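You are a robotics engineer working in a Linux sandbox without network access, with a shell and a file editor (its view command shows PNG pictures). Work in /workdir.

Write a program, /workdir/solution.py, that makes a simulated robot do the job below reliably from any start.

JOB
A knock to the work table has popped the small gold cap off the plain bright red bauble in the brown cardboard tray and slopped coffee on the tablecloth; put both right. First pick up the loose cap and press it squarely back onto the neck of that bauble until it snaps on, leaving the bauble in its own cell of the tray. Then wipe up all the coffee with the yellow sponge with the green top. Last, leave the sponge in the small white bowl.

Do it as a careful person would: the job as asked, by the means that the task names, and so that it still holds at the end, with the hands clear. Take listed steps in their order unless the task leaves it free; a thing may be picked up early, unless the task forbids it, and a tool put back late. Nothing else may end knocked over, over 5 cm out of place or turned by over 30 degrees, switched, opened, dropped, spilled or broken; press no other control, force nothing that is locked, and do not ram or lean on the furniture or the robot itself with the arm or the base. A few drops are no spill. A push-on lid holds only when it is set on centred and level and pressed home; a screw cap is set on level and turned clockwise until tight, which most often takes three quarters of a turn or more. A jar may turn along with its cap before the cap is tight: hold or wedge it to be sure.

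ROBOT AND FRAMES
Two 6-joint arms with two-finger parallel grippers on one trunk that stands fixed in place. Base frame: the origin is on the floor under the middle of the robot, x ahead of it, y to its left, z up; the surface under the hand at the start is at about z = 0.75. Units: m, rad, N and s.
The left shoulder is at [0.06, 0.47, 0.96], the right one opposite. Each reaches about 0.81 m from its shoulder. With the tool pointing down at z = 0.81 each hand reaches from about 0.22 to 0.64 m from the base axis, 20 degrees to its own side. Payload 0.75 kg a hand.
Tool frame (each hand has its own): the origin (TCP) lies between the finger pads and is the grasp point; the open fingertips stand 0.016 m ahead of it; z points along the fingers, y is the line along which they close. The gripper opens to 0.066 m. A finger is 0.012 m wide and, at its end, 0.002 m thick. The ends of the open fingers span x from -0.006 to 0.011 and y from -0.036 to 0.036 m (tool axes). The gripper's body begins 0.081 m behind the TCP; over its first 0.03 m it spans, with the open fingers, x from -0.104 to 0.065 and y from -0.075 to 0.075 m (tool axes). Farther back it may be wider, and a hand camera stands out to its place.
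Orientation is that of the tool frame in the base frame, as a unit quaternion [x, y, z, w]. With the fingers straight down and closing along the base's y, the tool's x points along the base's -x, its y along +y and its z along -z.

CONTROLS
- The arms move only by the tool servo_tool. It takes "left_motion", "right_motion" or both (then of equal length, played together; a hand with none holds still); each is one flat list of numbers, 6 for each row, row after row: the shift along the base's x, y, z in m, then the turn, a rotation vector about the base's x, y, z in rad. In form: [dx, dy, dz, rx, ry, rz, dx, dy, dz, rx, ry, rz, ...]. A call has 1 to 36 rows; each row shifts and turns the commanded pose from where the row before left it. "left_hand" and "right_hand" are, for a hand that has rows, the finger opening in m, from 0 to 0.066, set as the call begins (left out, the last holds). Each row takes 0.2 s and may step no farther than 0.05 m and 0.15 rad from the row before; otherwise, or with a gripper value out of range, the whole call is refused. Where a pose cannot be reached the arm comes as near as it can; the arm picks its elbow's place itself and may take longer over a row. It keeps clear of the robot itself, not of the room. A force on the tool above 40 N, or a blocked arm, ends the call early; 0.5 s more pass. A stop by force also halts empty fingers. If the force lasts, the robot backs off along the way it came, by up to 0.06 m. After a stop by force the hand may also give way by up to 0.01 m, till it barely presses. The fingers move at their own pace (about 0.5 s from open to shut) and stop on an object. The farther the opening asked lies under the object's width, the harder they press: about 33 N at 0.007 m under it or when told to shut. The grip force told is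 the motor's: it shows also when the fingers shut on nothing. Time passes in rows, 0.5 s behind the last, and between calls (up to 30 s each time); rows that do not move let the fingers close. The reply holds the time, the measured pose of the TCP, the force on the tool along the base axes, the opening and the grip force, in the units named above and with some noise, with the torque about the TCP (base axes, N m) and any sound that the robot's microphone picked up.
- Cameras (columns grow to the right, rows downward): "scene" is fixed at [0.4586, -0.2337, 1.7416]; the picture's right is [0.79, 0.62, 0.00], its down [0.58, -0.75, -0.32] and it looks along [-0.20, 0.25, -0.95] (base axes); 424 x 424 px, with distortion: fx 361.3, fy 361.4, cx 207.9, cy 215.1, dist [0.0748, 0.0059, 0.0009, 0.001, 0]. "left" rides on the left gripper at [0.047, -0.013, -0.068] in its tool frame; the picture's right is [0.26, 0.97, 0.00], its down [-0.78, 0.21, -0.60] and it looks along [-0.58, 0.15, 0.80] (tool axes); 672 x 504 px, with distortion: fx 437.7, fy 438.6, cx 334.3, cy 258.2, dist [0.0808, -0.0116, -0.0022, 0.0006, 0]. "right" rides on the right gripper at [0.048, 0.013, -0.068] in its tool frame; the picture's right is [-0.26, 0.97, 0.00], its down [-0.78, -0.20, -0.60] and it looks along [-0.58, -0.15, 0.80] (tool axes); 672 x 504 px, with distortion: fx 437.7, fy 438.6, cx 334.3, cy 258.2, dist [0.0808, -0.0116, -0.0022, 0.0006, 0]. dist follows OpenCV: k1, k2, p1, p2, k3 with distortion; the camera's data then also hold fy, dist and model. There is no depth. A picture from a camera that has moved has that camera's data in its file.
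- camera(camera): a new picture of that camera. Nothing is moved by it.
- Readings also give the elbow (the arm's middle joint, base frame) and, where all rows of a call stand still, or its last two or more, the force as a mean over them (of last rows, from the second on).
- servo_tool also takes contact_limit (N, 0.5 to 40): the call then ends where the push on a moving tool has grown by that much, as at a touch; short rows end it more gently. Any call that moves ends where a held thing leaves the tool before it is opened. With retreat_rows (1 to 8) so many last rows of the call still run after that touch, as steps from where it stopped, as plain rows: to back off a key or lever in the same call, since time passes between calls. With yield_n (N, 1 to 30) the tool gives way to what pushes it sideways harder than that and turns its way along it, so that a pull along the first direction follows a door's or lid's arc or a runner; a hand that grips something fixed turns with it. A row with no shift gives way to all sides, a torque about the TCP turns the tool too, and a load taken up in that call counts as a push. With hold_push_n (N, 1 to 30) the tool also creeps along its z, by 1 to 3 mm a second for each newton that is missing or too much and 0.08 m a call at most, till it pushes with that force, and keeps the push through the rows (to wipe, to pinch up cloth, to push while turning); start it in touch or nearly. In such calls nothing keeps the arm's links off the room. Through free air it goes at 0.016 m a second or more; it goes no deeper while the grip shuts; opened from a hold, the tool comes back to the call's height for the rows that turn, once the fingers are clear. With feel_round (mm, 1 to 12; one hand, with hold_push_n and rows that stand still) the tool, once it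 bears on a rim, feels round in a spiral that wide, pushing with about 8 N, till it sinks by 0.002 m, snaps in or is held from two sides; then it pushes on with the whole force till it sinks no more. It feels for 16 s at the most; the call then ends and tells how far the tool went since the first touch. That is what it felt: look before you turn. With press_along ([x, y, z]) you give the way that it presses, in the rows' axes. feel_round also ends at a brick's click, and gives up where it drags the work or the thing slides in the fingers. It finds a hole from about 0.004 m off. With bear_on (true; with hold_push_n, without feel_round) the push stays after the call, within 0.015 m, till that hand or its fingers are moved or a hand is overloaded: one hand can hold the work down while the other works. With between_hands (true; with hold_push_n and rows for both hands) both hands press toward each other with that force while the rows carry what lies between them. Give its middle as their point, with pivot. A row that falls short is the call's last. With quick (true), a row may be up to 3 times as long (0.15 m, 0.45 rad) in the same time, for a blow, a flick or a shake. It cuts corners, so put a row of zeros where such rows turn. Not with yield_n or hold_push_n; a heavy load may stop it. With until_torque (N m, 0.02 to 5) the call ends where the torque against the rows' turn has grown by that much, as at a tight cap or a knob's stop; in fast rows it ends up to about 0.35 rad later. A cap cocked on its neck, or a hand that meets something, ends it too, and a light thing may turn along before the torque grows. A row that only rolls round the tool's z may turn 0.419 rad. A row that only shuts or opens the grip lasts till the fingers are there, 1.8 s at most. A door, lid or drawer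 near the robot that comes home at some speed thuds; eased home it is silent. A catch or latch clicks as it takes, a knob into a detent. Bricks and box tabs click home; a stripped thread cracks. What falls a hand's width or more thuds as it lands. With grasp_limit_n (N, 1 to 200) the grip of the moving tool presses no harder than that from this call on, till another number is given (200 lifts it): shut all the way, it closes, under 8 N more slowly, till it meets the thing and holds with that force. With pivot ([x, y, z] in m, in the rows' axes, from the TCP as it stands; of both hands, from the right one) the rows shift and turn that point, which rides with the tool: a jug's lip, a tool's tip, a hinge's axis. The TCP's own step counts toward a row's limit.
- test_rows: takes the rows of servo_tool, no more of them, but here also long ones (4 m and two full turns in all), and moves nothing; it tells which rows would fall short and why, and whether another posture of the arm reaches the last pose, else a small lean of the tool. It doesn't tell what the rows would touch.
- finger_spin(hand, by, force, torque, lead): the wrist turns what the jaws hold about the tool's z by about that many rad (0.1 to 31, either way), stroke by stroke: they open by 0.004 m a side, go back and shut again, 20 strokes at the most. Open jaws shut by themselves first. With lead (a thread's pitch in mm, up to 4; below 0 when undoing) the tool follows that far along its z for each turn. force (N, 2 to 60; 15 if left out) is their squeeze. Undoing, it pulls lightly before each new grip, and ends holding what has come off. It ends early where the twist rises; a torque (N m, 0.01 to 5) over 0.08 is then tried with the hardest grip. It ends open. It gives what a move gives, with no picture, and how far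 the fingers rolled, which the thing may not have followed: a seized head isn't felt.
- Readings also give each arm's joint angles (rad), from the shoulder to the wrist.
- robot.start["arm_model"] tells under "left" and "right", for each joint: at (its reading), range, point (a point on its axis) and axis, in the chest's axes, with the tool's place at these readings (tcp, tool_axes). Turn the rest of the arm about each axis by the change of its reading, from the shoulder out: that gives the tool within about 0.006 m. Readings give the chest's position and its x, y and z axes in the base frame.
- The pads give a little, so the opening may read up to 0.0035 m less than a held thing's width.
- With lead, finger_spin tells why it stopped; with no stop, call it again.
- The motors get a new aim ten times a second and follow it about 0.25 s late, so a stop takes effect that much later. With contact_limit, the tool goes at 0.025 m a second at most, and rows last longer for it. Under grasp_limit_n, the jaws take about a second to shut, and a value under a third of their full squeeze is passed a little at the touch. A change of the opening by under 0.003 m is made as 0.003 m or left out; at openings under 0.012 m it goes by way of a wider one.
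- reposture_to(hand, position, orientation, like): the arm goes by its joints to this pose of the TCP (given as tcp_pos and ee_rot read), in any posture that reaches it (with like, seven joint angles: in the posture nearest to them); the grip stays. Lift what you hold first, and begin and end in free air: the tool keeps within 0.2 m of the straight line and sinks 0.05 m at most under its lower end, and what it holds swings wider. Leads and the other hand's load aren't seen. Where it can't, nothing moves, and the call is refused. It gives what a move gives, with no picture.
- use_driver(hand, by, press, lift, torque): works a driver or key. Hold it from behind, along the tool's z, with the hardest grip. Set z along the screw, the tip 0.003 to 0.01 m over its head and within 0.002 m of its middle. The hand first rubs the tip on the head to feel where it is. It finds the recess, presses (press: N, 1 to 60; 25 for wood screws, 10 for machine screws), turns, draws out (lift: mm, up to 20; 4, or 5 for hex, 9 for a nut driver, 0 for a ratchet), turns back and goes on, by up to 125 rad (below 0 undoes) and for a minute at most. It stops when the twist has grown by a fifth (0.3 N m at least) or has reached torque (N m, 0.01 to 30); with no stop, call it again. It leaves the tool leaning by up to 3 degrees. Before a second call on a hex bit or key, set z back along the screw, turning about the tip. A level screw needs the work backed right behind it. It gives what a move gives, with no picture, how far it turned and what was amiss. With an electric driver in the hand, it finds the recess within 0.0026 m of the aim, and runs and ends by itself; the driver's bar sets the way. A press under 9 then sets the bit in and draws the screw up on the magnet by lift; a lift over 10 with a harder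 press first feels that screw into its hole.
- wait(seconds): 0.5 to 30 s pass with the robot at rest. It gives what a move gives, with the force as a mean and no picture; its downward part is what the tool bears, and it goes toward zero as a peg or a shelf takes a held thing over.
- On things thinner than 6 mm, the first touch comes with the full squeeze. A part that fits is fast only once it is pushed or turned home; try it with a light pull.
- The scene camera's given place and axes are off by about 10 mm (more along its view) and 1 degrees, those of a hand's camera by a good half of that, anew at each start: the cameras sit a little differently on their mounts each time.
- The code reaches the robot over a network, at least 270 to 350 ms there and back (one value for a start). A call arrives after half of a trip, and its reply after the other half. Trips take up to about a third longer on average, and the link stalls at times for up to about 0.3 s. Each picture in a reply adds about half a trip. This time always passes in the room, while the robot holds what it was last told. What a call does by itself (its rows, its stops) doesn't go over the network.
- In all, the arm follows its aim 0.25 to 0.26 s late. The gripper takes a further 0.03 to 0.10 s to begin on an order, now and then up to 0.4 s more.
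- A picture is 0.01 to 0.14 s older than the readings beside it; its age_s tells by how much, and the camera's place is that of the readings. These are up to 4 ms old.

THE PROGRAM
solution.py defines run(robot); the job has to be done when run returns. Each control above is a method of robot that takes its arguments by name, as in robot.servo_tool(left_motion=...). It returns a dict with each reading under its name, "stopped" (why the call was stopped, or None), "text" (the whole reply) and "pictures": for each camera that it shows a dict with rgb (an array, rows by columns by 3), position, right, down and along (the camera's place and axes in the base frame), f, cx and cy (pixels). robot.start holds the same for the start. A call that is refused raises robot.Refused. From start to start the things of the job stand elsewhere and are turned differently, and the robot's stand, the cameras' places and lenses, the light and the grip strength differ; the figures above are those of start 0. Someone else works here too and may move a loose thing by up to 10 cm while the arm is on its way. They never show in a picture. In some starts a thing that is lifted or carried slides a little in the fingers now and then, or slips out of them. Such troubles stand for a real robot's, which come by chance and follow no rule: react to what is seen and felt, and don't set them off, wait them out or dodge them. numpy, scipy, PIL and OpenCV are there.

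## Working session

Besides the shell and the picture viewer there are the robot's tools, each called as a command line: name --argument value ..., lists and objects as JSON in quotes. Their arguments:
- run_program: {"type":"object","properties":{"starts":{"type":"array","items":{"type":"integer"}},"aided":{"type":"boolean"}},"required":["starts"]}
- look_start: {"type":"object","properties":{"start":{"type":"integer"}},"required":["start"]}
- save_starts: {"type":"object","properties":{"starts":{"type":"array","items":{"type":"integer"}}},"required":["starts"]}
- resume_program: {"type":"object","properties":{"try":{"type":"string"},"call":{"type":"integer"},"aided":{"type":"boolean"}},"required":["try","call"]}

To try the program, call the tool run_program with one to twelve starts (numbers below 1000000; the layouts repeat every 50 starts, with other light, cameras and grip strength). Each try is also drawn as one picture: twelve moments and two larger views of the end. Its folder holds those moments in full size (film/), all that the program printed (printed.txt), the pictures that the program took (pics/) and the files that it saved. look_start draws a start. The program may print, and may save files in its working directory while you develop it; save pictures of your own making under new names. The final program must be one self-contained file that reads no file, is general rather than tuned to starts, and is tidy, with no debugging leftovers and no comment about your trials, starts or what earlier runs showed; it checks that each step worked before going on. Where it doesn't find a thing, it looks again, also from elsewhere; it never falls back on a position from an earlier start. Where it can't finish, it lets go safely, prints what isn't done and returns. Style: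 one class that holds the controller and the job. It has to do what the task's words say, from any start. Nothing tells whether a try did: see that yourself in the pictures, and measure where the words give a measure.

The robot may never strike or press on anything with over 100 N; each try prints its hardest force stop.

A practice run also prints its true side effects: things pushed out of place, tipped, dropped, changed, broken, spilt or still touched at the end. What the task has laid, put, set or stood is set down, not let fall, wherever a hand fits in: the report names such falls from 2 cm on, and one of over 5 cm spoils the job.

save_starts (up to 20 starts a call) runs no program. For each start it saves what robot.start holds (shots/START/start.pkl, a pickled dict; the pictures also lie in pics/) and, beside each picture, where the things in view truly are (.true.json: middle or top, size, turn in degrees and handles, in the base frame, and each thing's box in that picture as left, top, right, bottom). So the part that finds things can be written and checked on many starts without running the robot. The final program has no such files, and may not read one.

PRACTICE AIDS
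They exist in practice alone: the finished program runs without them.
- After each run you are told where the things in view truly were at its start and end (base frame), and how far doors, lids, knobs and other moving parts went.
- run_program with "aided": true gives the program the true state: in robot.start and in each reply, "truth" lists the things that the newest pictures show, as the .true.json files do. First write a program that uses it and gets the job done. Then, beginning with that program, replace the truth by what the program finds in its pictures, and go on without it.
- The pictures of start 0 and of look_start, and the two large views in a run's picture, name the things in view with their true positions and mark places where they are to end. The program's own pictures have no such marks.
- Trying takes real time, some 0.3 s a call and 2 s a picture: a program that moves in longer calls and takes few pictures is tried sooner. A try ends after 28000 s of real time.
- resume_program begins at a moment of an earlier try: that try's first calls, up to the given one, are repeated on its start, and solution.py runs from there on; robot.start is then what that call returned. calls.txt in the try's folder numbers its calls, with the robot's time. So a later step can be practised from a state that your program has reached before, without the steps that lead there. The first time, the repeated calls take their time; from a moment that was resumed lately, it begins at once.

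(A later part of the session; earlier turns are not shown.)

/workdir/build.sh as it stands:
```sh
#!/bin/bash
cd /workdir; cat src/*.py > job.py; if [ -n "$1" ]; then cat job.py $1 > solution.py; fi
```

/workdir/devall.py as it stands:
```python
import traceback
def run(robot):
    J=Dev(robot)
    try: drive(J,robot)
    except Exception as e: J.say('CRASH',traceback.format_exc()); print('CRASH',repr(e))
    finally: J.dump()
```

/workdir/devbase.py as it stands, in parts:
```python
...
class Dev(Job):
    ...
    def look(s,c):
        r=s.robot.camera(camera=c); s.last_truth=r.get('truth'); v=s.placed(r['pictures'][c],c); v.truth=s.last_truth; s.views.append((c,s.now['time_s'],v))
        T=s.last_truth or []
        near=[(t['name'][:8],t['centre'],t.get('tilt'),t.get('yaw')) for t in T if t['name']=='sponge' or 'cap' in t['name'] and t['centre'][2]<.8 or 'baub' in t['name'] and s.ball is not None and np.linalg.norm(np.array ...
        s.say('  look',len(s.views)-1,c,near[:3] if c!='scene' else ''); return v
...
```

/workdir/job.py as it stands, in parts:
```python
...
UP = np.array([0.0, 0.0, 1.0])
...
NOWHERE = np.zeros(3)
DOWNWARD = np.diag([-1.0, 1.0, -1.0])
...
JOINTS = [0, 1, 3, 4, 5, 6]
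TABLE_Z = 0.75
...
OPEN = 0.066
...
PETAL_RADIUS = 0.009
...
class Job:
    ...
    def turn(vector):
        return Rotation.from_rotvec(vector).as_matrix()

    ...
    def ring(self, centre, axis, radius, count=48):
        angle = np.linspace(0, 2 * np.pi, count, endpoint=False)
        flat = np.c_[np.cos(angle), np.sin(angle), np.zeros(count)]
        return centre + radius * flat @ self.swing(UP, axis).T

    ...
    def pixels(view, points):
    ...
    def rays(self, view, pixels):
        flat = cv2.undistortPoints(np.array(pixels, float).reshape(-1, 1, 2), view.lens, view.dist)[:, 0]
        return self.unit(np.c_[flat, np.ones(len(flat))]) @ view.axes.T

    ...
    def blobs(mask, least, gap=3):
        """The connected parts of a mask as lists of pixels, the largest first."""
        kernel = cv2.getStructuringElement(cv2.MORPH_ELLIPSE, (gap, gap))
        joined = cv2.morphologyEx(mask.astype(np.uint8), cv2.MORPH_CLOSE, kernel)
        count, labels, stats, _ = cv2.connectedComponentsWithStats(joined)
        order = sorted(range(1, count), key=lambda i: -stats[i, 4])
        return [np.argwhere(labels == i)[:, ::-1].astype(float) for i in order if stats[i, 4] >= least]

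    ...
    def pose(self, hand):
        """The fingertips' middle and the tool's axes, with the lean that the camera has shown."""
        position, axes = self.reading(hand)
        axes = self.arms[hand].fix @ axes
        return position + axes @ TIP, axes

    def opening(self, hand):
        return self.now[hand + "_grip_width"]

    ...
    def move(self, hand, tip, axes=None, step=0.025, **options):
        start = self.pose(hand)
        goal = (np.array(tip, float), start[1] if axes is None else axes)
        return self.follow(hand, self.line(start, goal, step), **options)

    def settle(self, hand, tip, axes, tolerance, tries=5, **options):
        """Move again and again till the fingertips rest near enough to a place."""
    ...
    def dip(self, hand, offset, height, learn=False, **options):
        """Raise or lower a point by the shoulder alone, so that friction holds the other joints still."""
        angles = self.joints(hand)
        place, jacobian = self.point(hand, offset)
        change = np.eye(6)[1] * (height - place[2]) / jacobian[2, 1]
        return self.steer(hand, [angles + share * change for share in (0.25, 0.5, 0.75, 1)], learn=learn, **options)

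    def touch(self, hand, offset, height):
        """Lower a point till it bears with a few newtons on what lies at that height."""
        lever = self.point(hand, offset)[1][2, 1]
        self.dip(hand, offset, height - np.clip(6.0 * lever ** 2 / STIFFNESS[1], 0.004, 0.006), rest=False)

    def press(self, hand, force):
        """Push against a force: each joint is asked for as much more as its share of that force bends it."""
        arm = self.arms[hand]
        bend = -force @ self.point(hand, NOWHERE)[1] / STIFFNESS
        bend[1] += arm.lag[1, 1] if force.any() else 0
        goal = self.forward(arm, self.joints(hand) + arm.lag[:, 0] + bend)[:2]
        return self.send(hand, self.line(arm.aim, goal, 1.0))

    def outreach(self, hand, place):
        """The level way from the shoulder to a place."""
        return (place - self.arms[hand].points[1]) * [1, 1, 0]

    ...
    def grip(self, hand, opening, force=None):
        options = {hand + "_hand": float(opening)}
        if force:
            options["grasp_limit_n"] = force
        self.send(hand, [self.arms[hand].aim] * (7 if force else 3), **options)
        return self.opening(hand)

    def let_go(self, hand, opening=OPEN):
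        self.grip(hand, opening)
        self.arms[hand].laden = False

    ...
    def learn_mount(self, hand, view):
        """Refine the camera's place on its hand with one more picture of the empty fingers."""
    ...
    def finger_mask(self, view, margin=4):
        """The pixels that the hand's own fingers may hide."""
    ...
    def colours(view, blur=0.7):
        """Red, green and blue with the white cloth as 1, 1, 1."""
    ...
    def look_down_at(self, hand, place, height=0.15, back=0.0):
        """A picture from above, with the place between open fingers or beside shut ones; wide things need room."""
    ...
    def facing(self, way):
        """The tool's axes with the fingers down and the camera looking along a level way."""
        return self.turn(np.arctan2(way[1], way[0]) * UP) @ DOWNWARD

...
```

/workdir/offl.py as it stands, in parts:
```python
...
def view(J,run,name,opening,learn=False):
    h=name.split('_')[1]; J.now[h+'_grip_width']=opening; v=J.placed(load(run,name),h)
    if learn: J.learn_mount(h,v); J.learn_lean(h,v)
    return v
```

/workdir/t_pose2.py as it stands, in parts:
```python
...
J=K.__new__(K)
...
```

```bash
cd /workdir && cat > devtip.py <<'E'
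def cap_lie(self, view, middle):
    red, green, blue = self.colours(view)
    gold = ((red + green) / 2 - blue > 0.11 * red + 0.02) & ~self.finger_mask(view)
    spot = self.pixels(view, middle)
    blob = min(self.blobs(gold, 120, 5), key=lambda blob: np.linalg.norm(blob.mean(0) - spot))
    sides = self.ring(NOWHERE, UP, 1.0, 32)[:, :2]
    outline, fits = (blob @ sides.T).max(0), []
    for tilt in (0.0, 0.9, 2.06):
        for way in self.ring(NOWHERE, UP, 1.0, 48):
            axis = self.turn(tilt * np.cross(UP, way)) @ UP
            points = middle + np.vstack([self.ring(-0.006 * axis, axis, PETAL_RADIUS), self.ring(0.003 * axis, axis, 0.0073),
                                self.ring(0.0095 * axis, np.cross(axis,np.cross(UP,way)), 0.005)])
            misfit = outline - (self.pixels(view, points) @ sides.T).max(0)
            shift = 2 * misfit @ sides / len(sides)
            sight = self.rays(view, spot + shift)[0]
            fits.append(SimpleNamespace(cost=np.std(misfit - sides @ shift), tilt=tilt, way=way, centre=view.eye + sight * (middle[2] - view.eye[2]) / sight[2]))
    return min(fits,key=lambda f:f.cost)
Dev.cap_lie=cap_lie
def truth_cap(J):
    J.look('left'); c=[t for t in J.last_truth if 'cap' in t['name'] and t['centre'][2]<.8]
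    return c[0] if c else None
def drive(J,robot):
    h='left'; J.ball=np.array([.4,.3,.784]); c=truth_cap(J); p=np.r_[c['centre'][:2],TABLE_Z]
    J.grip(h,OPEN); J.look_down_at(h,p)
    for force,down,drag in ((5,.003,.014),(8,.005,.016),(3,.004,.02)):
        J.move(h,p+.04*UP,DOWNWARD,left_hand=.04); v=J.look(h); J.learn_mount(h,v)
        lie=J.cap_lie(v,p+.008*UP); print('lie',lie.tilt,lie.way.round(2),lie.centre*1e3,truth_cap(J))
        if not lie.tilt: return
        axes=J.facing(lie.way*np.sign(lie.way@J.outreach(h,p))); p=np.r_[lie.centre[:2],TABLE_Z]
        J.settle(h,p+.025*UP,axes,.003,3); J.move(h,p+.008*UP,axes); J.touch(h,NOWHERE,TABLE_Z); p[2]=J.pose(h)[0][2]
        J.dip(h,NOWHERE,p[2]+.006); J.move(h,p+.012*UP,axes)
        lie=J.cap_lie(J.look(h),p+.008*UP); p[:2]=lie.centre[:2]-.001*lie.way[:2]
        J.settle(h,p+.005*UP,axes,.001,4); w=J.grip(h,0,force); print('w',w,J.now['left_grip_force'],truth_cap(J)['tilt'])
        q=J.pose(h)[0]
        for s in (0,.33,.66,1):
            J.move(h,q-down*UP-s*drag*lie.way,axes,.004,learn=False); c=truth_cap(J)
            print(s,(J.pose(h)[0]-q)*1e3,np.array(J.now['left_force']),'w %.1f'%(J.opening(h)*1e3),c['tilt'],c['centre'])
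        J.press(h,NOWHERE); J.let_go(h,.04); c=truth_cap(J); print('after',c['tilt'],c['centre']); p=np.r_[c['centre'][:2],TABLE_Z]
        J.move(h,p+.04*UP,axes)
E
cat devbase.py devall.py devtip.py > dev.py && ./build.sh dev.py
```

```text
(no output)
```

resume_program --try "070_start300" --call 43 --aided true

```text
start 300: the program ran to its end; ended at 255 s after 85 calls; force stops 0; side effects: plain bauble/cap tipped; sponge was laid on the spill, not wiped over it; picture: runs/077_start300/film.png
truly, at the start (base frame, m): plain bauble middle [0.424, 0.328, 0.786], turned -90.0 degrees; sponge middle [0.34, -0.234, 0.766]; weighing bowl middle [0.496, -0.226, 0.774], turned 166.0 degrees; bauble cap middle [0.424, 0.256, 0.823], turned -90.0 degrees; bauble cap middle [0.424, 0.184, 0.823], turned -90.0 degrees; bauble cap middle [0.496, 0.256, 0.823], turned -90.0 degrees; bauble cap middle [0.496, 0.328, 0.823], turned -90.0 degrees; bauble cap middle [0.496, 0.184, 0.823], turned -90.0 degrees; plain bauble middle [0.424, 0.256, 0.786], turned -90.0 degrees; plain bauble middle [0.424, 0.184, 0.786], turned -90.0 degrees; bauble cap middle [0.424, 0.112, 0.823], turned -90.0 degrees; plain bauble middle [0.496, 0.256, 0.786], turned -90.0 degrees; plain bauble middle [0.496, 0.328, 0.786], turned -90.0 degrees; plain bauble middle [0.496, 0.184, 0.786], turned -90.0 degrees; bauble tray middle [0.46, 0.22, 0.764], turned -90.0 degrees; plain bauble middle [0.424, 0.112, 0.786], turned -90.0 degrees
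truly, at the end (base frame, m): plain bauble middle [0.424, 0.328, 0.786], turned -90.0 degrees; sponge middle [0.34, -0.234, 0.766]; weighing bowl middle [0.496, -0.226, 0.774], turned 166.0 degrees; bauble cap middle [0.428, 0.473, 0.758], turned -67.0 degrees; bauble cap middle [0.496, 0.328, 0.823], turned -90.0 degrees; plain bauble middle [0.496, 0.328, 0.786], turned -90.0 degrees; white print blank middle [0.595, 0.51, 0.751], turned -90.0 degrees; bauble cap middle [0.424, 0.256, 0.823], turned -90.0 degrees; plain bauble middle [0.424, 0.256, 0.786], turned -90.0 degrees; bauble cap middle [0.496, 0.256, 0.823], turned -90.0 degrees; plain bauble middle [0.496, 0.256, 0.786], turned -90.0 degrees; clear acrylic blank middle [0.595, 0.285, 0.751], turned -90.0 degrees; bauble tray middle [0.46, 0.22, 0.764], turned -90.0 degrees; bauble cap middle [0.424, 0.184, 0.823], turned -90.0 degrees; plain bauble middle [0.424, 0.184, 0.786], turned -90.0 degrees; bauble cap middle [0.496, 0.184, 0.823], turned -90.0 degrees
truly, parts that move: kitchen scale tare button slides from 0 (shut) to 2 (open) mm: -0 at the start, -0 to -0 on the way, -0 at the end; turntable switch slides from 0 (shut) to 14 (open) mm: 0 at the start, 0 to 0 on the way, 0 at the end; heat press switch slides from 0 (shut) to 14 (open) mm: 0 at the start, 0 to 0 on the way, 0 at the end
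lie 2.06 [-0.9 -0.4  0. ] [389.  459.6 758. ] {'name': 'bauble cap', 'centre': [0.385, 0.458, 0.756], 'size': [0.016, 0.016, 0.019], 'yaw': -49.0, 'tilt': 118, 'foot_top_z': [0.742, 0.77]}
w 0.0156 3.3 119
0 [ 2.1  0.2 -2.9] [3.7 0.9 1.2] w 15.6 109 [0.387, 0.457, 0.757]
0.33 [ 4.1  0.4 -3.4] [ 0.8  1.4 -0.8] w 15.2 102 [0.389, 0.457, 0.757]
0.66 [ 8.9  2.3 -3.5] [ 2.1  0.3 -0.3] w 15.2 102 [0.394, 0.459, 0.757]
1 [12.3  4.3 -3. ] [-3.3 -0.3 -0.3] w 15.2 101 [0.398, 0.461, 0.757]
after 118 [0.396, 0.46, 0.756]
lie 2.06 [-0.9 -0.4  0. ] [399.8 462.3 758. ] {'name': 'bauble cap', 'centre': [0.396, 0.46, 0.756], 'size': [0.016, 0.016, 0.019], 'yaw': -47.0, 'tilt': 118, 'foot_top_z': [0.742, 0.77]}
w 0.0154 5.9 117
0 [ 2.6 -0.2 -3.8] [ 2.1 -0.4 -0.3] w 15.2 110 [0.399, 0.46, 0.757]
0.33 [ 4.9  1.7 -4.9] [-5.1 -1.   0.4] w 15.2 97 [0.4, 0.462, 0.757]
0.66 [ 9.1  4.4 -4.3] [-7.6 -0.1 -0.2] w 15.2 90 [0.404, 0.464, 0.759]
1 [14.1  8.1 -5.6] [3.5 0.3 0.6] w 15.2 90 [0.41, 0.468, 0.758]
after 90 [0.41, 0.469, 0.758]
lie 2.06 [-0.9 -0.4  0. ] [415.5 471.5 758. ] {'name': 'bauble cap', 'centre': [0.41, 0.469, 0.758], 'size': [0.016, 0.016, 0.019], 'yaw': -67.0, 'tilt': 90, 'foot_top_z': [0.746, 0.769]}
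w 0.0152 3.8 90
0 [ 0.4 -0.3 -3.7] [ 2.3 -0.7 -0.3] w 15.2 90 [0.41, 0.468, 0.758]
0.33 [ 4.   1.3 -5.2] [-1.9 -1.3 -1.2] w 15.2 90 [0.414, 0.47, 0.758]
0.66 [ 9.3  3.  -4.9] [-6.1  0.5 -1.8] w 15.2 90 [0.419, 0.471, 0.758]
1 [18.   5.  -5.1] [ 1.4 -0.7 -0.8] w 15.2 90 [0.427, 0.473, 0.758]
after 90 [0.428, 0.473, 0.758]
```

```bash
cd /workdir && python - <<'E'
s=open('devtip.py').read()
s=s[:s.index('def drive')]+'''def roll(J,h,p,lie,force,lean,down,drag,rise=.006):
    way=lie.way; axes=J.facing(way*np.sign(way@J.outreach(h,p))); p=np.r_[lie.centre[:2],TABLE_Z]
    J.settle(h,p+.025*UP,axes,.003,3); J.move(h,p+.008*UP,axes); J.touch(h,NOWHERE,TABLE_Z); p[2]=J.pose(h)[0][2]
    J.dip(h,NOWHERE,p[2]+.006); J.move(h,p+.012*UP,axes)
    l2=J.cap_lie(J.look(h),p+.008*UP); p[:2]=l2.centre[:2]-.001*way[:2]
    hinge=np.cross(UP,way); pivot=p+.009*UP
    def pose(a,c): A=J.turn(a*hinge)@axes; return c+(.009-rise)*A[:,2],A
    J.settle(h,*pose(lean,pivot),.001,4); w=J.grip(h,0,force); o=['w %.1f %s'%(w*1e3,truth_cap(J)['tilt'])]
    for a,d,z in ((lean,.3,down),(lean,.5,down),(0,.75,down),(-lean,1,down),(-lean,1,down+.003)):
        J.move(h,*pose(a,pivot-z*UP-d*drag*way),.004,learn=False); c=truth_cap(J)
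        o.append('z%.1f F%.0f w%.1f T%s'%((J.pose(h)[0]-p)[2]*1e3,J.now['left_force'][2],J.opening(h)*1e3,c and c['tilt']))
    J.press(h,NOWHERE); J.let_go(h,.04); print(force,lean,' | '.join(o),np.round(np.array(J.now['left_joint angles'])[JOINTS]*57.3))
    J.move(h,J.pose(h)[0]+.03*UP,axes)
def drive(J,robot):
    h='left'; J.ball=np.array([.4,.3,.784]); c=truth_cap(J); p=np.r_[c['centre'][:2],TABLE_Z]
    J.grip(h,OPEN); J.look_down_at(h,p)
    for args in ((12,.25,.003,.016),(12,.35,.003,.016),(20,.4,.003,.016)):
        J.move(h,p+.04*UP,DOWNWARD,left_hand=.04); v=J.look(h); J.learn_mount(h,v)
        lie=J.cap_lie(v,p+.008*UP); c=truth_cap(J); print('lie',lie.tilt,lie.way.round(2),c['tilt'],c['centre'])
        if not lie.tilt: return
        roll(J,h,p,lie,*args); J.move(h,np.r_[J.pose(h)[0][:2],.82],DOWNWARD); p=np.r_[truth_cap(J)['centre'][:2],TABLE_Z]
'''
open('devtip.py','w').write(s)
E
cat devbase.py devall.py devtip.py > dev.py && ./build.sh dev.py
```

```text
(no output)
```

resume_program --try "070_start300" --call 43 --aided true

```text
start 300: the program ran to its end; ended at 174 s after 38 calls; force stops 0; side effects: sponge was laid on the spill, not wiped over it; picture: runs/078_start300/film.png
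truly, at the start (base frame, m): plain bauble middle [0.424, 0.328, 0.786], turned -90.0 degrees; sponge middle [0.34, -0.234, 0.766]; weighing bowl middle [0.496, -0.226, 0.774], turned 166.0 degrees; bauble cap middle [0.424, 0.256, 0.823], turned -90.0 degrees; bauble cap middle [0.424, 0.184, 0.823], turned -90.0 degrees; bauble cap middle [0.496, 0.256, 0.823], turned -90.0 degrees; bauble cap middle [0.496, 0.328, 0.823], turned -90.0 degrees; bauble cap middle [0.496, 0.184, 0.823], turned -90.0 degrees; plain bauble middle [0.424, 0.256, 0.786], turned -90.0 degrees; plain bauble middle [0.424, 0.184, 0.786], turned -90.0 degrees; bauble cap middle [0.424, 0.112, 0.823], turned -90.0 degrees; plain bauble middle [0.496, 0.256, 0.786], turned -90.0 degrees; plain bauble middle [0.496, 0.328, 0.786], turned -90.0 degrees; plain bauble middle [0.496, 0.184, 0.786], turned -90.0 degrees; bauble tray middle [0.46, 0.22, 0.764], turned -90.0 degrees; plain bauble middle [0.424, 0.112, 0.786], turned -90.0 degrees
truly, at the end (base frame, m): plain bauble middle [0.424, 0.328, 0.786], turned -90.0 degrees; sponge middle [0.34, -0.234, 0.766]; weighing bowl middle [0.496, -0.226, 0.774], turned 166.0 degrees; bauble cap middle [0.418, 0.464, 0.759], turned -113.0 degrees; bauble cap middle [0.496, 0.328, 0.823], turned -90.0 degrees; plain bauble middle [0.496, 0.328, 0.786], turned -90.0 degrees; white print blank middle [0.595, 0.51, 0.751], turned -90.0 degrees; bauble cap middle [0.424, 0.256, 0.823], turned -90.0 degrees; plain bauble middle [0.424, 0.256, 0.786], turned -90.0 degrees; bauble cap middle [0.496, 0.256, 0.823], turned -90.0 degrees; plain bauble middle [0.496, 0.256, 0.786], turned -90.0 degrees; bauble tray middle [0.46, 0.22, 0.764], turned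 -90.0 degrees; clear acrylic blank middle [0.595, 0.285, 0.751], turned -90.0 degrees; bauble cap middle [0.424, 0.184, 0.823], turned -90.0 degrees; plain bauble middle [0.424, 0.184, 0.786], turned -90.0 degrees; bauble cap middle [0.496, 0.184, 0.823], turned -90.0 degrees
truly, parts that move: heat press switch slides from 0 (shut) to 14 (open) mm: 0 at the start, 0 to 0 on the way, 0 at the end
lie 2.06 [-0.9 -0.4  0. ] 118 [0.385, 0.458, 0.756]
12 0.25 w 15.2 115 | z3.0 F0 w15.2 T100 | z3.0 F0 w15.2 T99 | z3.2 F4 w15.2 T70 | z2.3 F5 w15.2 T35 | z1.9 F6 w15.2 T32 [ -2.  30. 109.   9.  53.  13.]
lie 0.0 [1. 0. 0.] 0 [0.418, 0.464, 0.759]
```

```bash
cd /workdir; ls; ls src; cat build.sh; cat main.py; cat devtip.py; wc -l src/*.py
```

```text
an1.py
an2.py
an3.py
an4.py
an5.py
an6.py
base.py
build.sh
callof.py
crop.py
dev.py
devall.py
devbase.py
devcap.py
devprobe.py
devres.py
devres2.py
devrun.py
devsp.py
devtip.py
devtouch.py
devx.py
devx_drop.py
final_v1.py
final_v2.py
final_v3.py
final_v4.py
fing1.py
fing2.py
geo.py
job.py
kin.py
lg.sh
main.py
mont.py
offl.py
over.py
pics
probe.py
runs
seq.py
sheet.py
sheet2.py
shots
solution.py
src
src_v2
src_v4
start0
t1.py
t10.py
t11.py
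t12.py
t13.py
t14.py
t15.py
t16.py
t17.py
t18.py
t19.py
t2.py
t20.py
t21.py
t22.py
t23.py
t24.py
t25.py
t26.py
t27.py
t28.py
t29.py
t3.py
t30.py
t31.py
t4.py
t5.py
t6.py
t7.py
t8.py
t9.py
t_cling.py
t_cof.py
t_cof2.py
t_dnew.py
t_dnew2.py
t_dset.py
t_dview.py
t_filled.py
t_lean.py
t_loop.py
t_near.py
t_neck.py
t_neck2.py
t_pose.py
t_pose2.py
t_put.py
t_reach.py
t_route.py
t_route2.py
t_sc.py
t_slide.py
t_slide2.py
t_str.py
t_tipv.py
t_touch.py
t_touch2.py
t_touch3.py
t_vis.py
t_w.py
tab.py
tmp
vw.py
00_head.py
05_init.py
10_geom.py
15_arm.py
20_calib.py
25_plan.py
30_close.py
32_held.py
34_sponge_fit.py
38_seek.py
40_cap.py
50_sponge.py
#!/bin/bash
cd /workdir; cat src/*.py > job.py; if [ -n "$1" ]; then cat job.py $1 > solution.py; fi


def run(robot):
    Job(robot).run()
def cap_lie(self, view, middle):
    red, green, blue = self.colours(view)
    gold = ((red + green) / 2 - blue > 0.11 * red + 0.02) & ~self.finger_mask(view)
    spot = self.pixels(view, middle)
    blob = min(self.blobs(gold, 120, 5), key=lambda blob: np.linalg.norm(blob.mean(0) - spot))
    sides = self.ring(NOWHERE, UP, 1.0, 32)[:, :2]
    outline, fits = (blob @ sides.T).max(0), []
    for tilt in (0.0, 0.9, 2.06):
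        for way in self.ring(NOWHERE, UP, 1.0, 48):
            axis = self.turn(tilt * np.cross(UP, way)) @ UP
            points = middle + np.vstack([self.ring(-0.006 * axis, axis, PETAL_RADIUS), self.ring(0.003 * axis, axis, 0.0073),
                                self.ring(0.0095 * axis, np.cross(axis,np.cross(UP,way)), 0.005)])
            misfit = outline - (self.pixels(view, points) @ sides.T).max(0)
            shift = 2 * misfit @ sides / len(sides)
            sight = self.rays(view, spot + shift)[0]
            fits.append(SimpleNamespace(cost=np.std(misfit - sides @ shift), tilt=tilt, way=way, centre=view.eye + sight * (middle[2] - view.eye[2]) / sight[2]))
    return min(fits,key=lambda f:f.cost)
Dev.cap_lie=cap_lie
def truth_cap(J):
    J.look('left'); c=[t for t in J.last_truth if 'cap' in t['name'] and t['centre'][2]<.8]
    return c[0] if c else None
def roll(J,h,p,lie,force,lean,down,drag,rise=.006):
    way=lie.way; axes=J.facing(way*np.sign(way@J.outreach(h,p))); p=np.r_[lie.centre[:2],TABLE_Z]
    J.settle(h,p+.025*UP,axes,.003,3); J.move(h,p+.008*UP,axes); J.touch(h,NOWHERE,TABLE_Z); p[2]=J.pose(h)[0][2]
    J.dip(h,NOWHERE,p[2]+.006); J.move(h,p+.012*UP,axes)
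    l2=J.cap_lie(J.look(h),p+.008*UP); p[:2]=l2.centre[:2]-.001*way[:2]
    hinge=np.cross(UP,way); pivot=p+.009*UP
    def pose(a,c): A=J.turn(a*hinge)@axes; return c+(.009-rise)*A[:,2],A
    J.settle(h,*pose(lean,pivot),.001,4); w=J.grip(h,0,force); o=['w %.1f %s'%(w*1e3,truth_cap(J)['tilt'])]
    for a,d,z in ((lean,.3,down),(lean,.5,down),(0,.75,down),(-lean,1,down),(-lean,1,down+.003)):
        J.move(h,*pose(a,pivot-z*UP-d*drag*way),.004,learn=False); c=truth_cap(J)
        o.append('z%.1f F%.0f w%.1f T%s'%((J.pose(h)[0]-p)[2]*1e3,J.now['left_force'][2],J.opening(h)*1e3,c and c['tilt']))
    J.press(h,NOWHERE); J.let_go(h,.04); print(force,lean,' | '.join(o),np.round(np.array(J.now['left_joint angles'])[JOINTS]*57.3))
    J.move(h,J.pose(h)[0]+.03*UP,axes)
def drive(J,robot):
    h='left'; J.ball=np.array([.4,.3,.784]); c=truth_cap(J); p=np.r_[c['centre'][:2],TABLE_Z]
    J.grip(h,OPEN); J.look_down_at(h,p)
    for args in ((12,.25,.003,.016),(12,.35,.003,.016),(20,.4,.003,.016)):
        J.move(h,p+.04*UP,DOWNWARD,left_hand=.04); v=J.look(h); J.learn_mount(h,v)
        lie=J.cap_lie(v,p+.008*UP); c=truth_cap(J); print('lie',lie.tilt,lie.way.round(2),c['tilt'],c['centre'])
        if not lie.tilt: return
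        roll(J,h,p,lie,*args); J.move(h,np.r_[J.pose(h)[0][:2],.82],DOWNWARD); p=np.r_[truth_cap(J)['centre'][:2],TABLE_Z]
   60 src/00_head.py
   48 src/05_init.py
   88 src/10_geom.py
  199 src/15_arm.py
  130 src/20_calib.py
  148 src/25_plan.py
  150 src/30_close.py
   45 src/32_held.py
   67 src/34_sponge_fit.py
   97 src/38_seek.py
  241 src/40_cap.py
  335 src/50_sponge.py
 1608 total
```

```bash
cd /workdir; cat src/40_cap.py
```

```text
    # -------------------------------------------------------------- the cap

    def cap_bauble(self):
        axis = None
        for _ in range(16):
            if axis is None:
                self.snapped = False
                held = self.fetch_cap()
                if held is None or not self.set_cap_on(held):
                    continue
            elif axis[2] < np.cos(0.3):
                self.set_upright(axis, NECK_RISE)
            else:
                self.press_from_above(axis)
            axis = self.cap_on_neck()
            if self.snapped and (axis is None or axis[2] >= np.cos(0.3)):
                return
        if not self.snapped:
            raise RuntimeError("the cap did not snap on")

    def fetch_cap(self):
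        """Make the bauble ready, and bring the cap to its side of the tray; gives how the cap is held, or None."""
        hand = "left"
        self.grip(hand, OPEN)
        self.come_over_ball(None)
        self.right_bare_neck()
        fix = self.arms[hand].fix
        held = self.take_cap(hand)
        if held is not None:
            self.arms[hand].fix = fix
            self.travel(hand, self.way_round(self.pose(hand)[0], self.ball))
        return held

    def take_cap(self, hand):
        """Pick the cap off the cloth; gives the middle of its foot in the tool frame, from the fingertips."""
        self.grip(hand, OPEN)
        self.arms[hand].mount_views.clear()
        view, patch = self.locate(hand, self.spot_cap, "cap", self.cap)
        self.cap = None
        foot = self.cap_on_cloth(view, patch.centre * [1, 1, 0] + TABLE_Z * UP, 0.03)
        if foot is None:
            return None
        self.move(hand, foot + 0.04 * UP, DOWNWARD, **{hand + "_hand": 0.04})
        view = self.look(hand)
        self.learn_mount(hand, view)
        foot = self.cap_on_cloth(view, foot, 0.015)
        if foot is None:
            return None
        self.settle(hand, foot + 0.025 * UP, DOWNWARD, 0.003, 4)
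        self.move(hand, foot + 0.008 * UP, DOWNWARD)
        self.touch(hand, NOWHERE, foot[2])
        foot[2] = self.pose(hand)[0][2]
        self.dip(hand, NOWHERE, foot[2] + 0.006)
        self.move(hand, foot + 0.010 * UP, DOWNWARD)
        foot = self.cap_on_cloth(self.look(hand), foot, 0.008)
        if foot is None:
            return None
        self.settle(hand, foot + 0.002 * UP, DOWNWARD, 0.001, 6)
        self.grip(hand, 0, 200)
        if not self.has_cap(hand):
            self.grip(hand, 0.04)
            return None
        self.arms[hand].laden = True
        tip, axes = self.pose(hand)
        return axes.T @ (foot + 0.001 * UP - tip) * [1, 0, 1]

    def cap_on_cloth(self, view, foot, leeway):
        sight = self.find_cap(view, foot + 0.004 * UP, leeway)
        return None if sight is None else view.eye + sight * (foot[2] + 0.004 - view.eye[2]) / sight[2] - 0.004 * UP

    def has_cap(self, hand):
        return 0.012 < self.opening(hand) < 0.0175

    def see_ball(self, held=None):
        """Look at the bauble from where the hand is and note its middle; None if it doesn't show."""
        view = self.look("left")
        view.hidden = self.finger_mask(view) | (held is not None and self.cap_mask(view, held))
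        ball = self.find_ball(view, self.ball, 0, view.hidden) or self.find_ball(view, self.ball, 0.015, view.hidden)
        if ball is None:
            return None
        self.ball = ball.centre
        return view

    def come_over_ball(self, held):
        view, patch = self.locate("left", self.spot_bauble, "red bauble", self.ball)
        self.ball = patch.centre
        self.move("left", self.ball + 0.09 * UP, DOWNWARD)
        view = self.look("left")
        hidden = self.finger_mask(view) | (held is not None and self.cap_mask(view, held))
        self.learn_lean("left", view)
        ball = self.find_ball(view, self.ball, 0.02, hidden)
        if ball:
            self.ball = ball.centre

    def set_cap_on(self, held):
        """Try the cap on the neck with light touches till it sinks, press it, and let go.

        If the cap has moved in the fingers or the neck leans, the cap goes back on the cloth; that gives False.
        """
        hand, axis, axes, lost, first, deep = "left", UP, DOWNWARD, False, None, 0.0025
        for _ in range(12):
            if lost and self.has_cap(hand):
                self.come_over_ball(held)
            lost = True
            if not self.has_cap(hand):
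                break
            self.move(hand, self.ball + NECK_RISE * axis + [0.006, 0, 0.040] - axes @ held, axes)
            view = self.see_ball(held)
            neck = view and self.find_neck(view, self.ball, view.hidden)
            if not neck:
                continue
            first = first or view
            if not self.sits_as_before(view, first) or (view is not first and neck.axis[2] < np.cos(0.07)):
                break
            axis, axes = neck.axis, self.swing(UP, UP + neck.axis) @ DOWNWARD
            self.move(hand, self.ball + NECK_RISE * axis + [0.001, -0.0007, 0.005] - axes @ held, axes)
            view = self.see_ball(held)
            seen = view and self.find_held(view, held, AHEAD)
            if seen is None:
                continue
            held, mouth, lost = seen, self.ball + NECK_RISE * axis + next(self.aims), False
            self.line_up(held, mouth, axes)
            depth = self.touch_neck(held, mouth, deep)
            if depth > deep and self.has_cap(hand):
                for force in (6, 10, 13):
                    if self.snapped or self.sunk(held, mouth) > deep + 0.003 or not self.press(hand, force * UP):
                        break
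                self.press(hand, NOWHERE)
                self.let_go(hand, 0.03)
                return True
            deep = min(deep, max(depth + 0.0023, 0.001))
            self.dip(hand, held, mouth[2] + 0.005)
            if depth < -0.0016:
                break
        if not self.has_cap(hand):
            self.let_go(hand, 0.03)
            return True
        self.cap = self.set_down(hand, self.ball - 0.1 * AHEAD)
        return False

    def right_bare_neck(self):
        """The cap hardly takes on a leaning neck, so the empty fingers set it upright."""
        for height in (0.075, 0.07, 0.085, 0.075):
            self.travel("left", self.ball + height * UP + 0.006 * AHEAD)
            view = self.see_ball()
            neck = view and self.find_neck(view, self.ball, view.hidden)
            if neck and neck.axis[2] > np.cos(0.05):
                return
            if neck:
                self.set_upright(neck.axis, NECK_RISE - 0.0025)

    def touch_neck(self, held, mouth, deep):
        """Lower the cap with a few newtons, and once more where it is nearly deep; gives how far it sank."""
        if not self.has_cap("left"):
            return -np.inf
        self.touch("left", held, mouth[2])
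        if -0.0012 < self.sunk(held, mouth) - deep < 0.0002:
            self.touch("left", held, mouth[2] - 0.002)
        return self.sunk(held, mouth)

    def sunk(self, held, mouth):
        return mouth[2] - self.point("left", held)[0][2]

    def line_up(self, held, mouth, axes):
        """Nudge the base joint and the wrist till a dip of the shoulder would land the cap on the mouth."""
        for _ in range(8):
            angles = self.joints("left")
            foot, jacobian = self.point("left", held)
            slant = jacobian[:, 1] / jacobian[2, 1]
            landing = (jacobian - np.outer(slant, jacobian[2]))[:2, [0, 4]]
            change = np.zeros(6)
            change[[0, 4]] = np.linalg.solve(landing, (mouth - foot + slant * (foot - mouth)[2])[:2])
            size = np.abs(change) * np.linalg.norm(jacobian, axis=0)
            if size.max() > 0.003 or not 0.0015 < (foot - mouth)[2] < 0.008:
                self.move("left", mouth + 0.004 * slant - axes @ held, axes)
            elif size.max() > 0.0003:
                change[size <= 0.0003] = 0
                self.steer("left", [angles + change / 2, angles + change])
            else:
                break

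    def along(self, axis):
        """The left tool's axes, tipped so that the fingers point down a leaning axis, as far as there is room."""
        lean, axes = self.turn_of(self.swing(UP, axis)), self.pose("left")[1]
        return self.turn(self.unit(lean) * min(np.linalg.norm(lean), 0.38)) @ self.swing(-axes[:, 2], UP) @ axes

    def cap_on_neck(self):
        """The way from the bauble's middle to the cap on it; None if the neck is bare.

        The hand turns crosswise, so that its fingers face the flat sides of the cap's loop.
        """
        axis, axes = None, CROSSWISE
        self.travel("left", self.ball + 0.08 * UP, self.along(UP))
        self.move("left", self.ball + 0.09 * UP, axes)
        self.learn_lean("left", self.look("left"))
        for height in (0.07, 0.075, 0.09):
            self.travel("left", self.ball - height * axes[:, 2], axes)
            view = self.see_ball()
            crown = view and self.find_crown(view, self.ball, view.hidden)
            if crown:
                axis, before, axes = crown.axis, axes, self.along(crown.axis)
                if axes[:, 2] @ before[:, 2] > np.cos(0.12):
                    break
        return axis

    def press_from_above(self, axis):
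        """Straddle the cap's loop, so that the fingertips bear on its shoulders, and push it home."""
        hand, axes = "left", self.along(axis)
        top = self.ball + (NECK_RISE - 0.0035 + CAP_HEIGHT) * axis
        for _ in range(4):
            self.move(hand, top + 0.015 * axis, axes, left_hand=0.024)
            self.line_up(NOWHERE, top - 0.0005 * axes[:, 0], axes)
            for _ in range(3):
                if self.sunk(NOWHERE, top) < -0.002:
                    self.dip(hand, NOWHERE, top[2] + 0.0012, learn=True)
            if self.grip(hand, 0.008) < 0.012:
                self.dip(hand, NOWHERE, top[2] - 0.002, rest=False)
                through_foot = self.unit(top - self.ball + BALL_RADIUS * UP)
                for force in (8, 13, 17, 21, 25):
                    strayed = np.linalg.norm(self.pose(hand)[0] - top) > 0.005
                    if self.snapped or strayed or not self.press(hand, force * through_foot):
                        break
                self.press(hand, NOWHERE)
                self.dip(hand, NOWHERE, self.pose(hand)[0][2] + 0.002)
                self.grip(hand, 0.024)
                return
            top += max(0.0007 - self.sunk(NOWHERE, top), 0) * axis
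            self.grip(hand, 0.024)

    def set_upright(self, axis, rise):
        """Take a leaning bauble by its cap or its neck, that far from its middle, and turn it about the middle."""
        hand, axes = "left", self.along(axis)
        hold = self.ball + rise * axis
        self.move(hand, hold - 0.02 * axes[:, 2], axes, left_hand=0.026)
        self.settle(hand, hold, axes, 0.0015)
        if self.grip(hand, 0, 15) > 0.008:
            tip, axes = self.pose(hand)
            turns = self.turn(np.outer(np.linspace(0.1, 1, 10), self.turn_of(self.swing(axis, UP))))
            self.follow(hand, [(self.ball + turn @ (tip - self.ball) - 0.001 * UP, turn @ axes) for turn in turns])
        self.grip(hand, 0.026)
```

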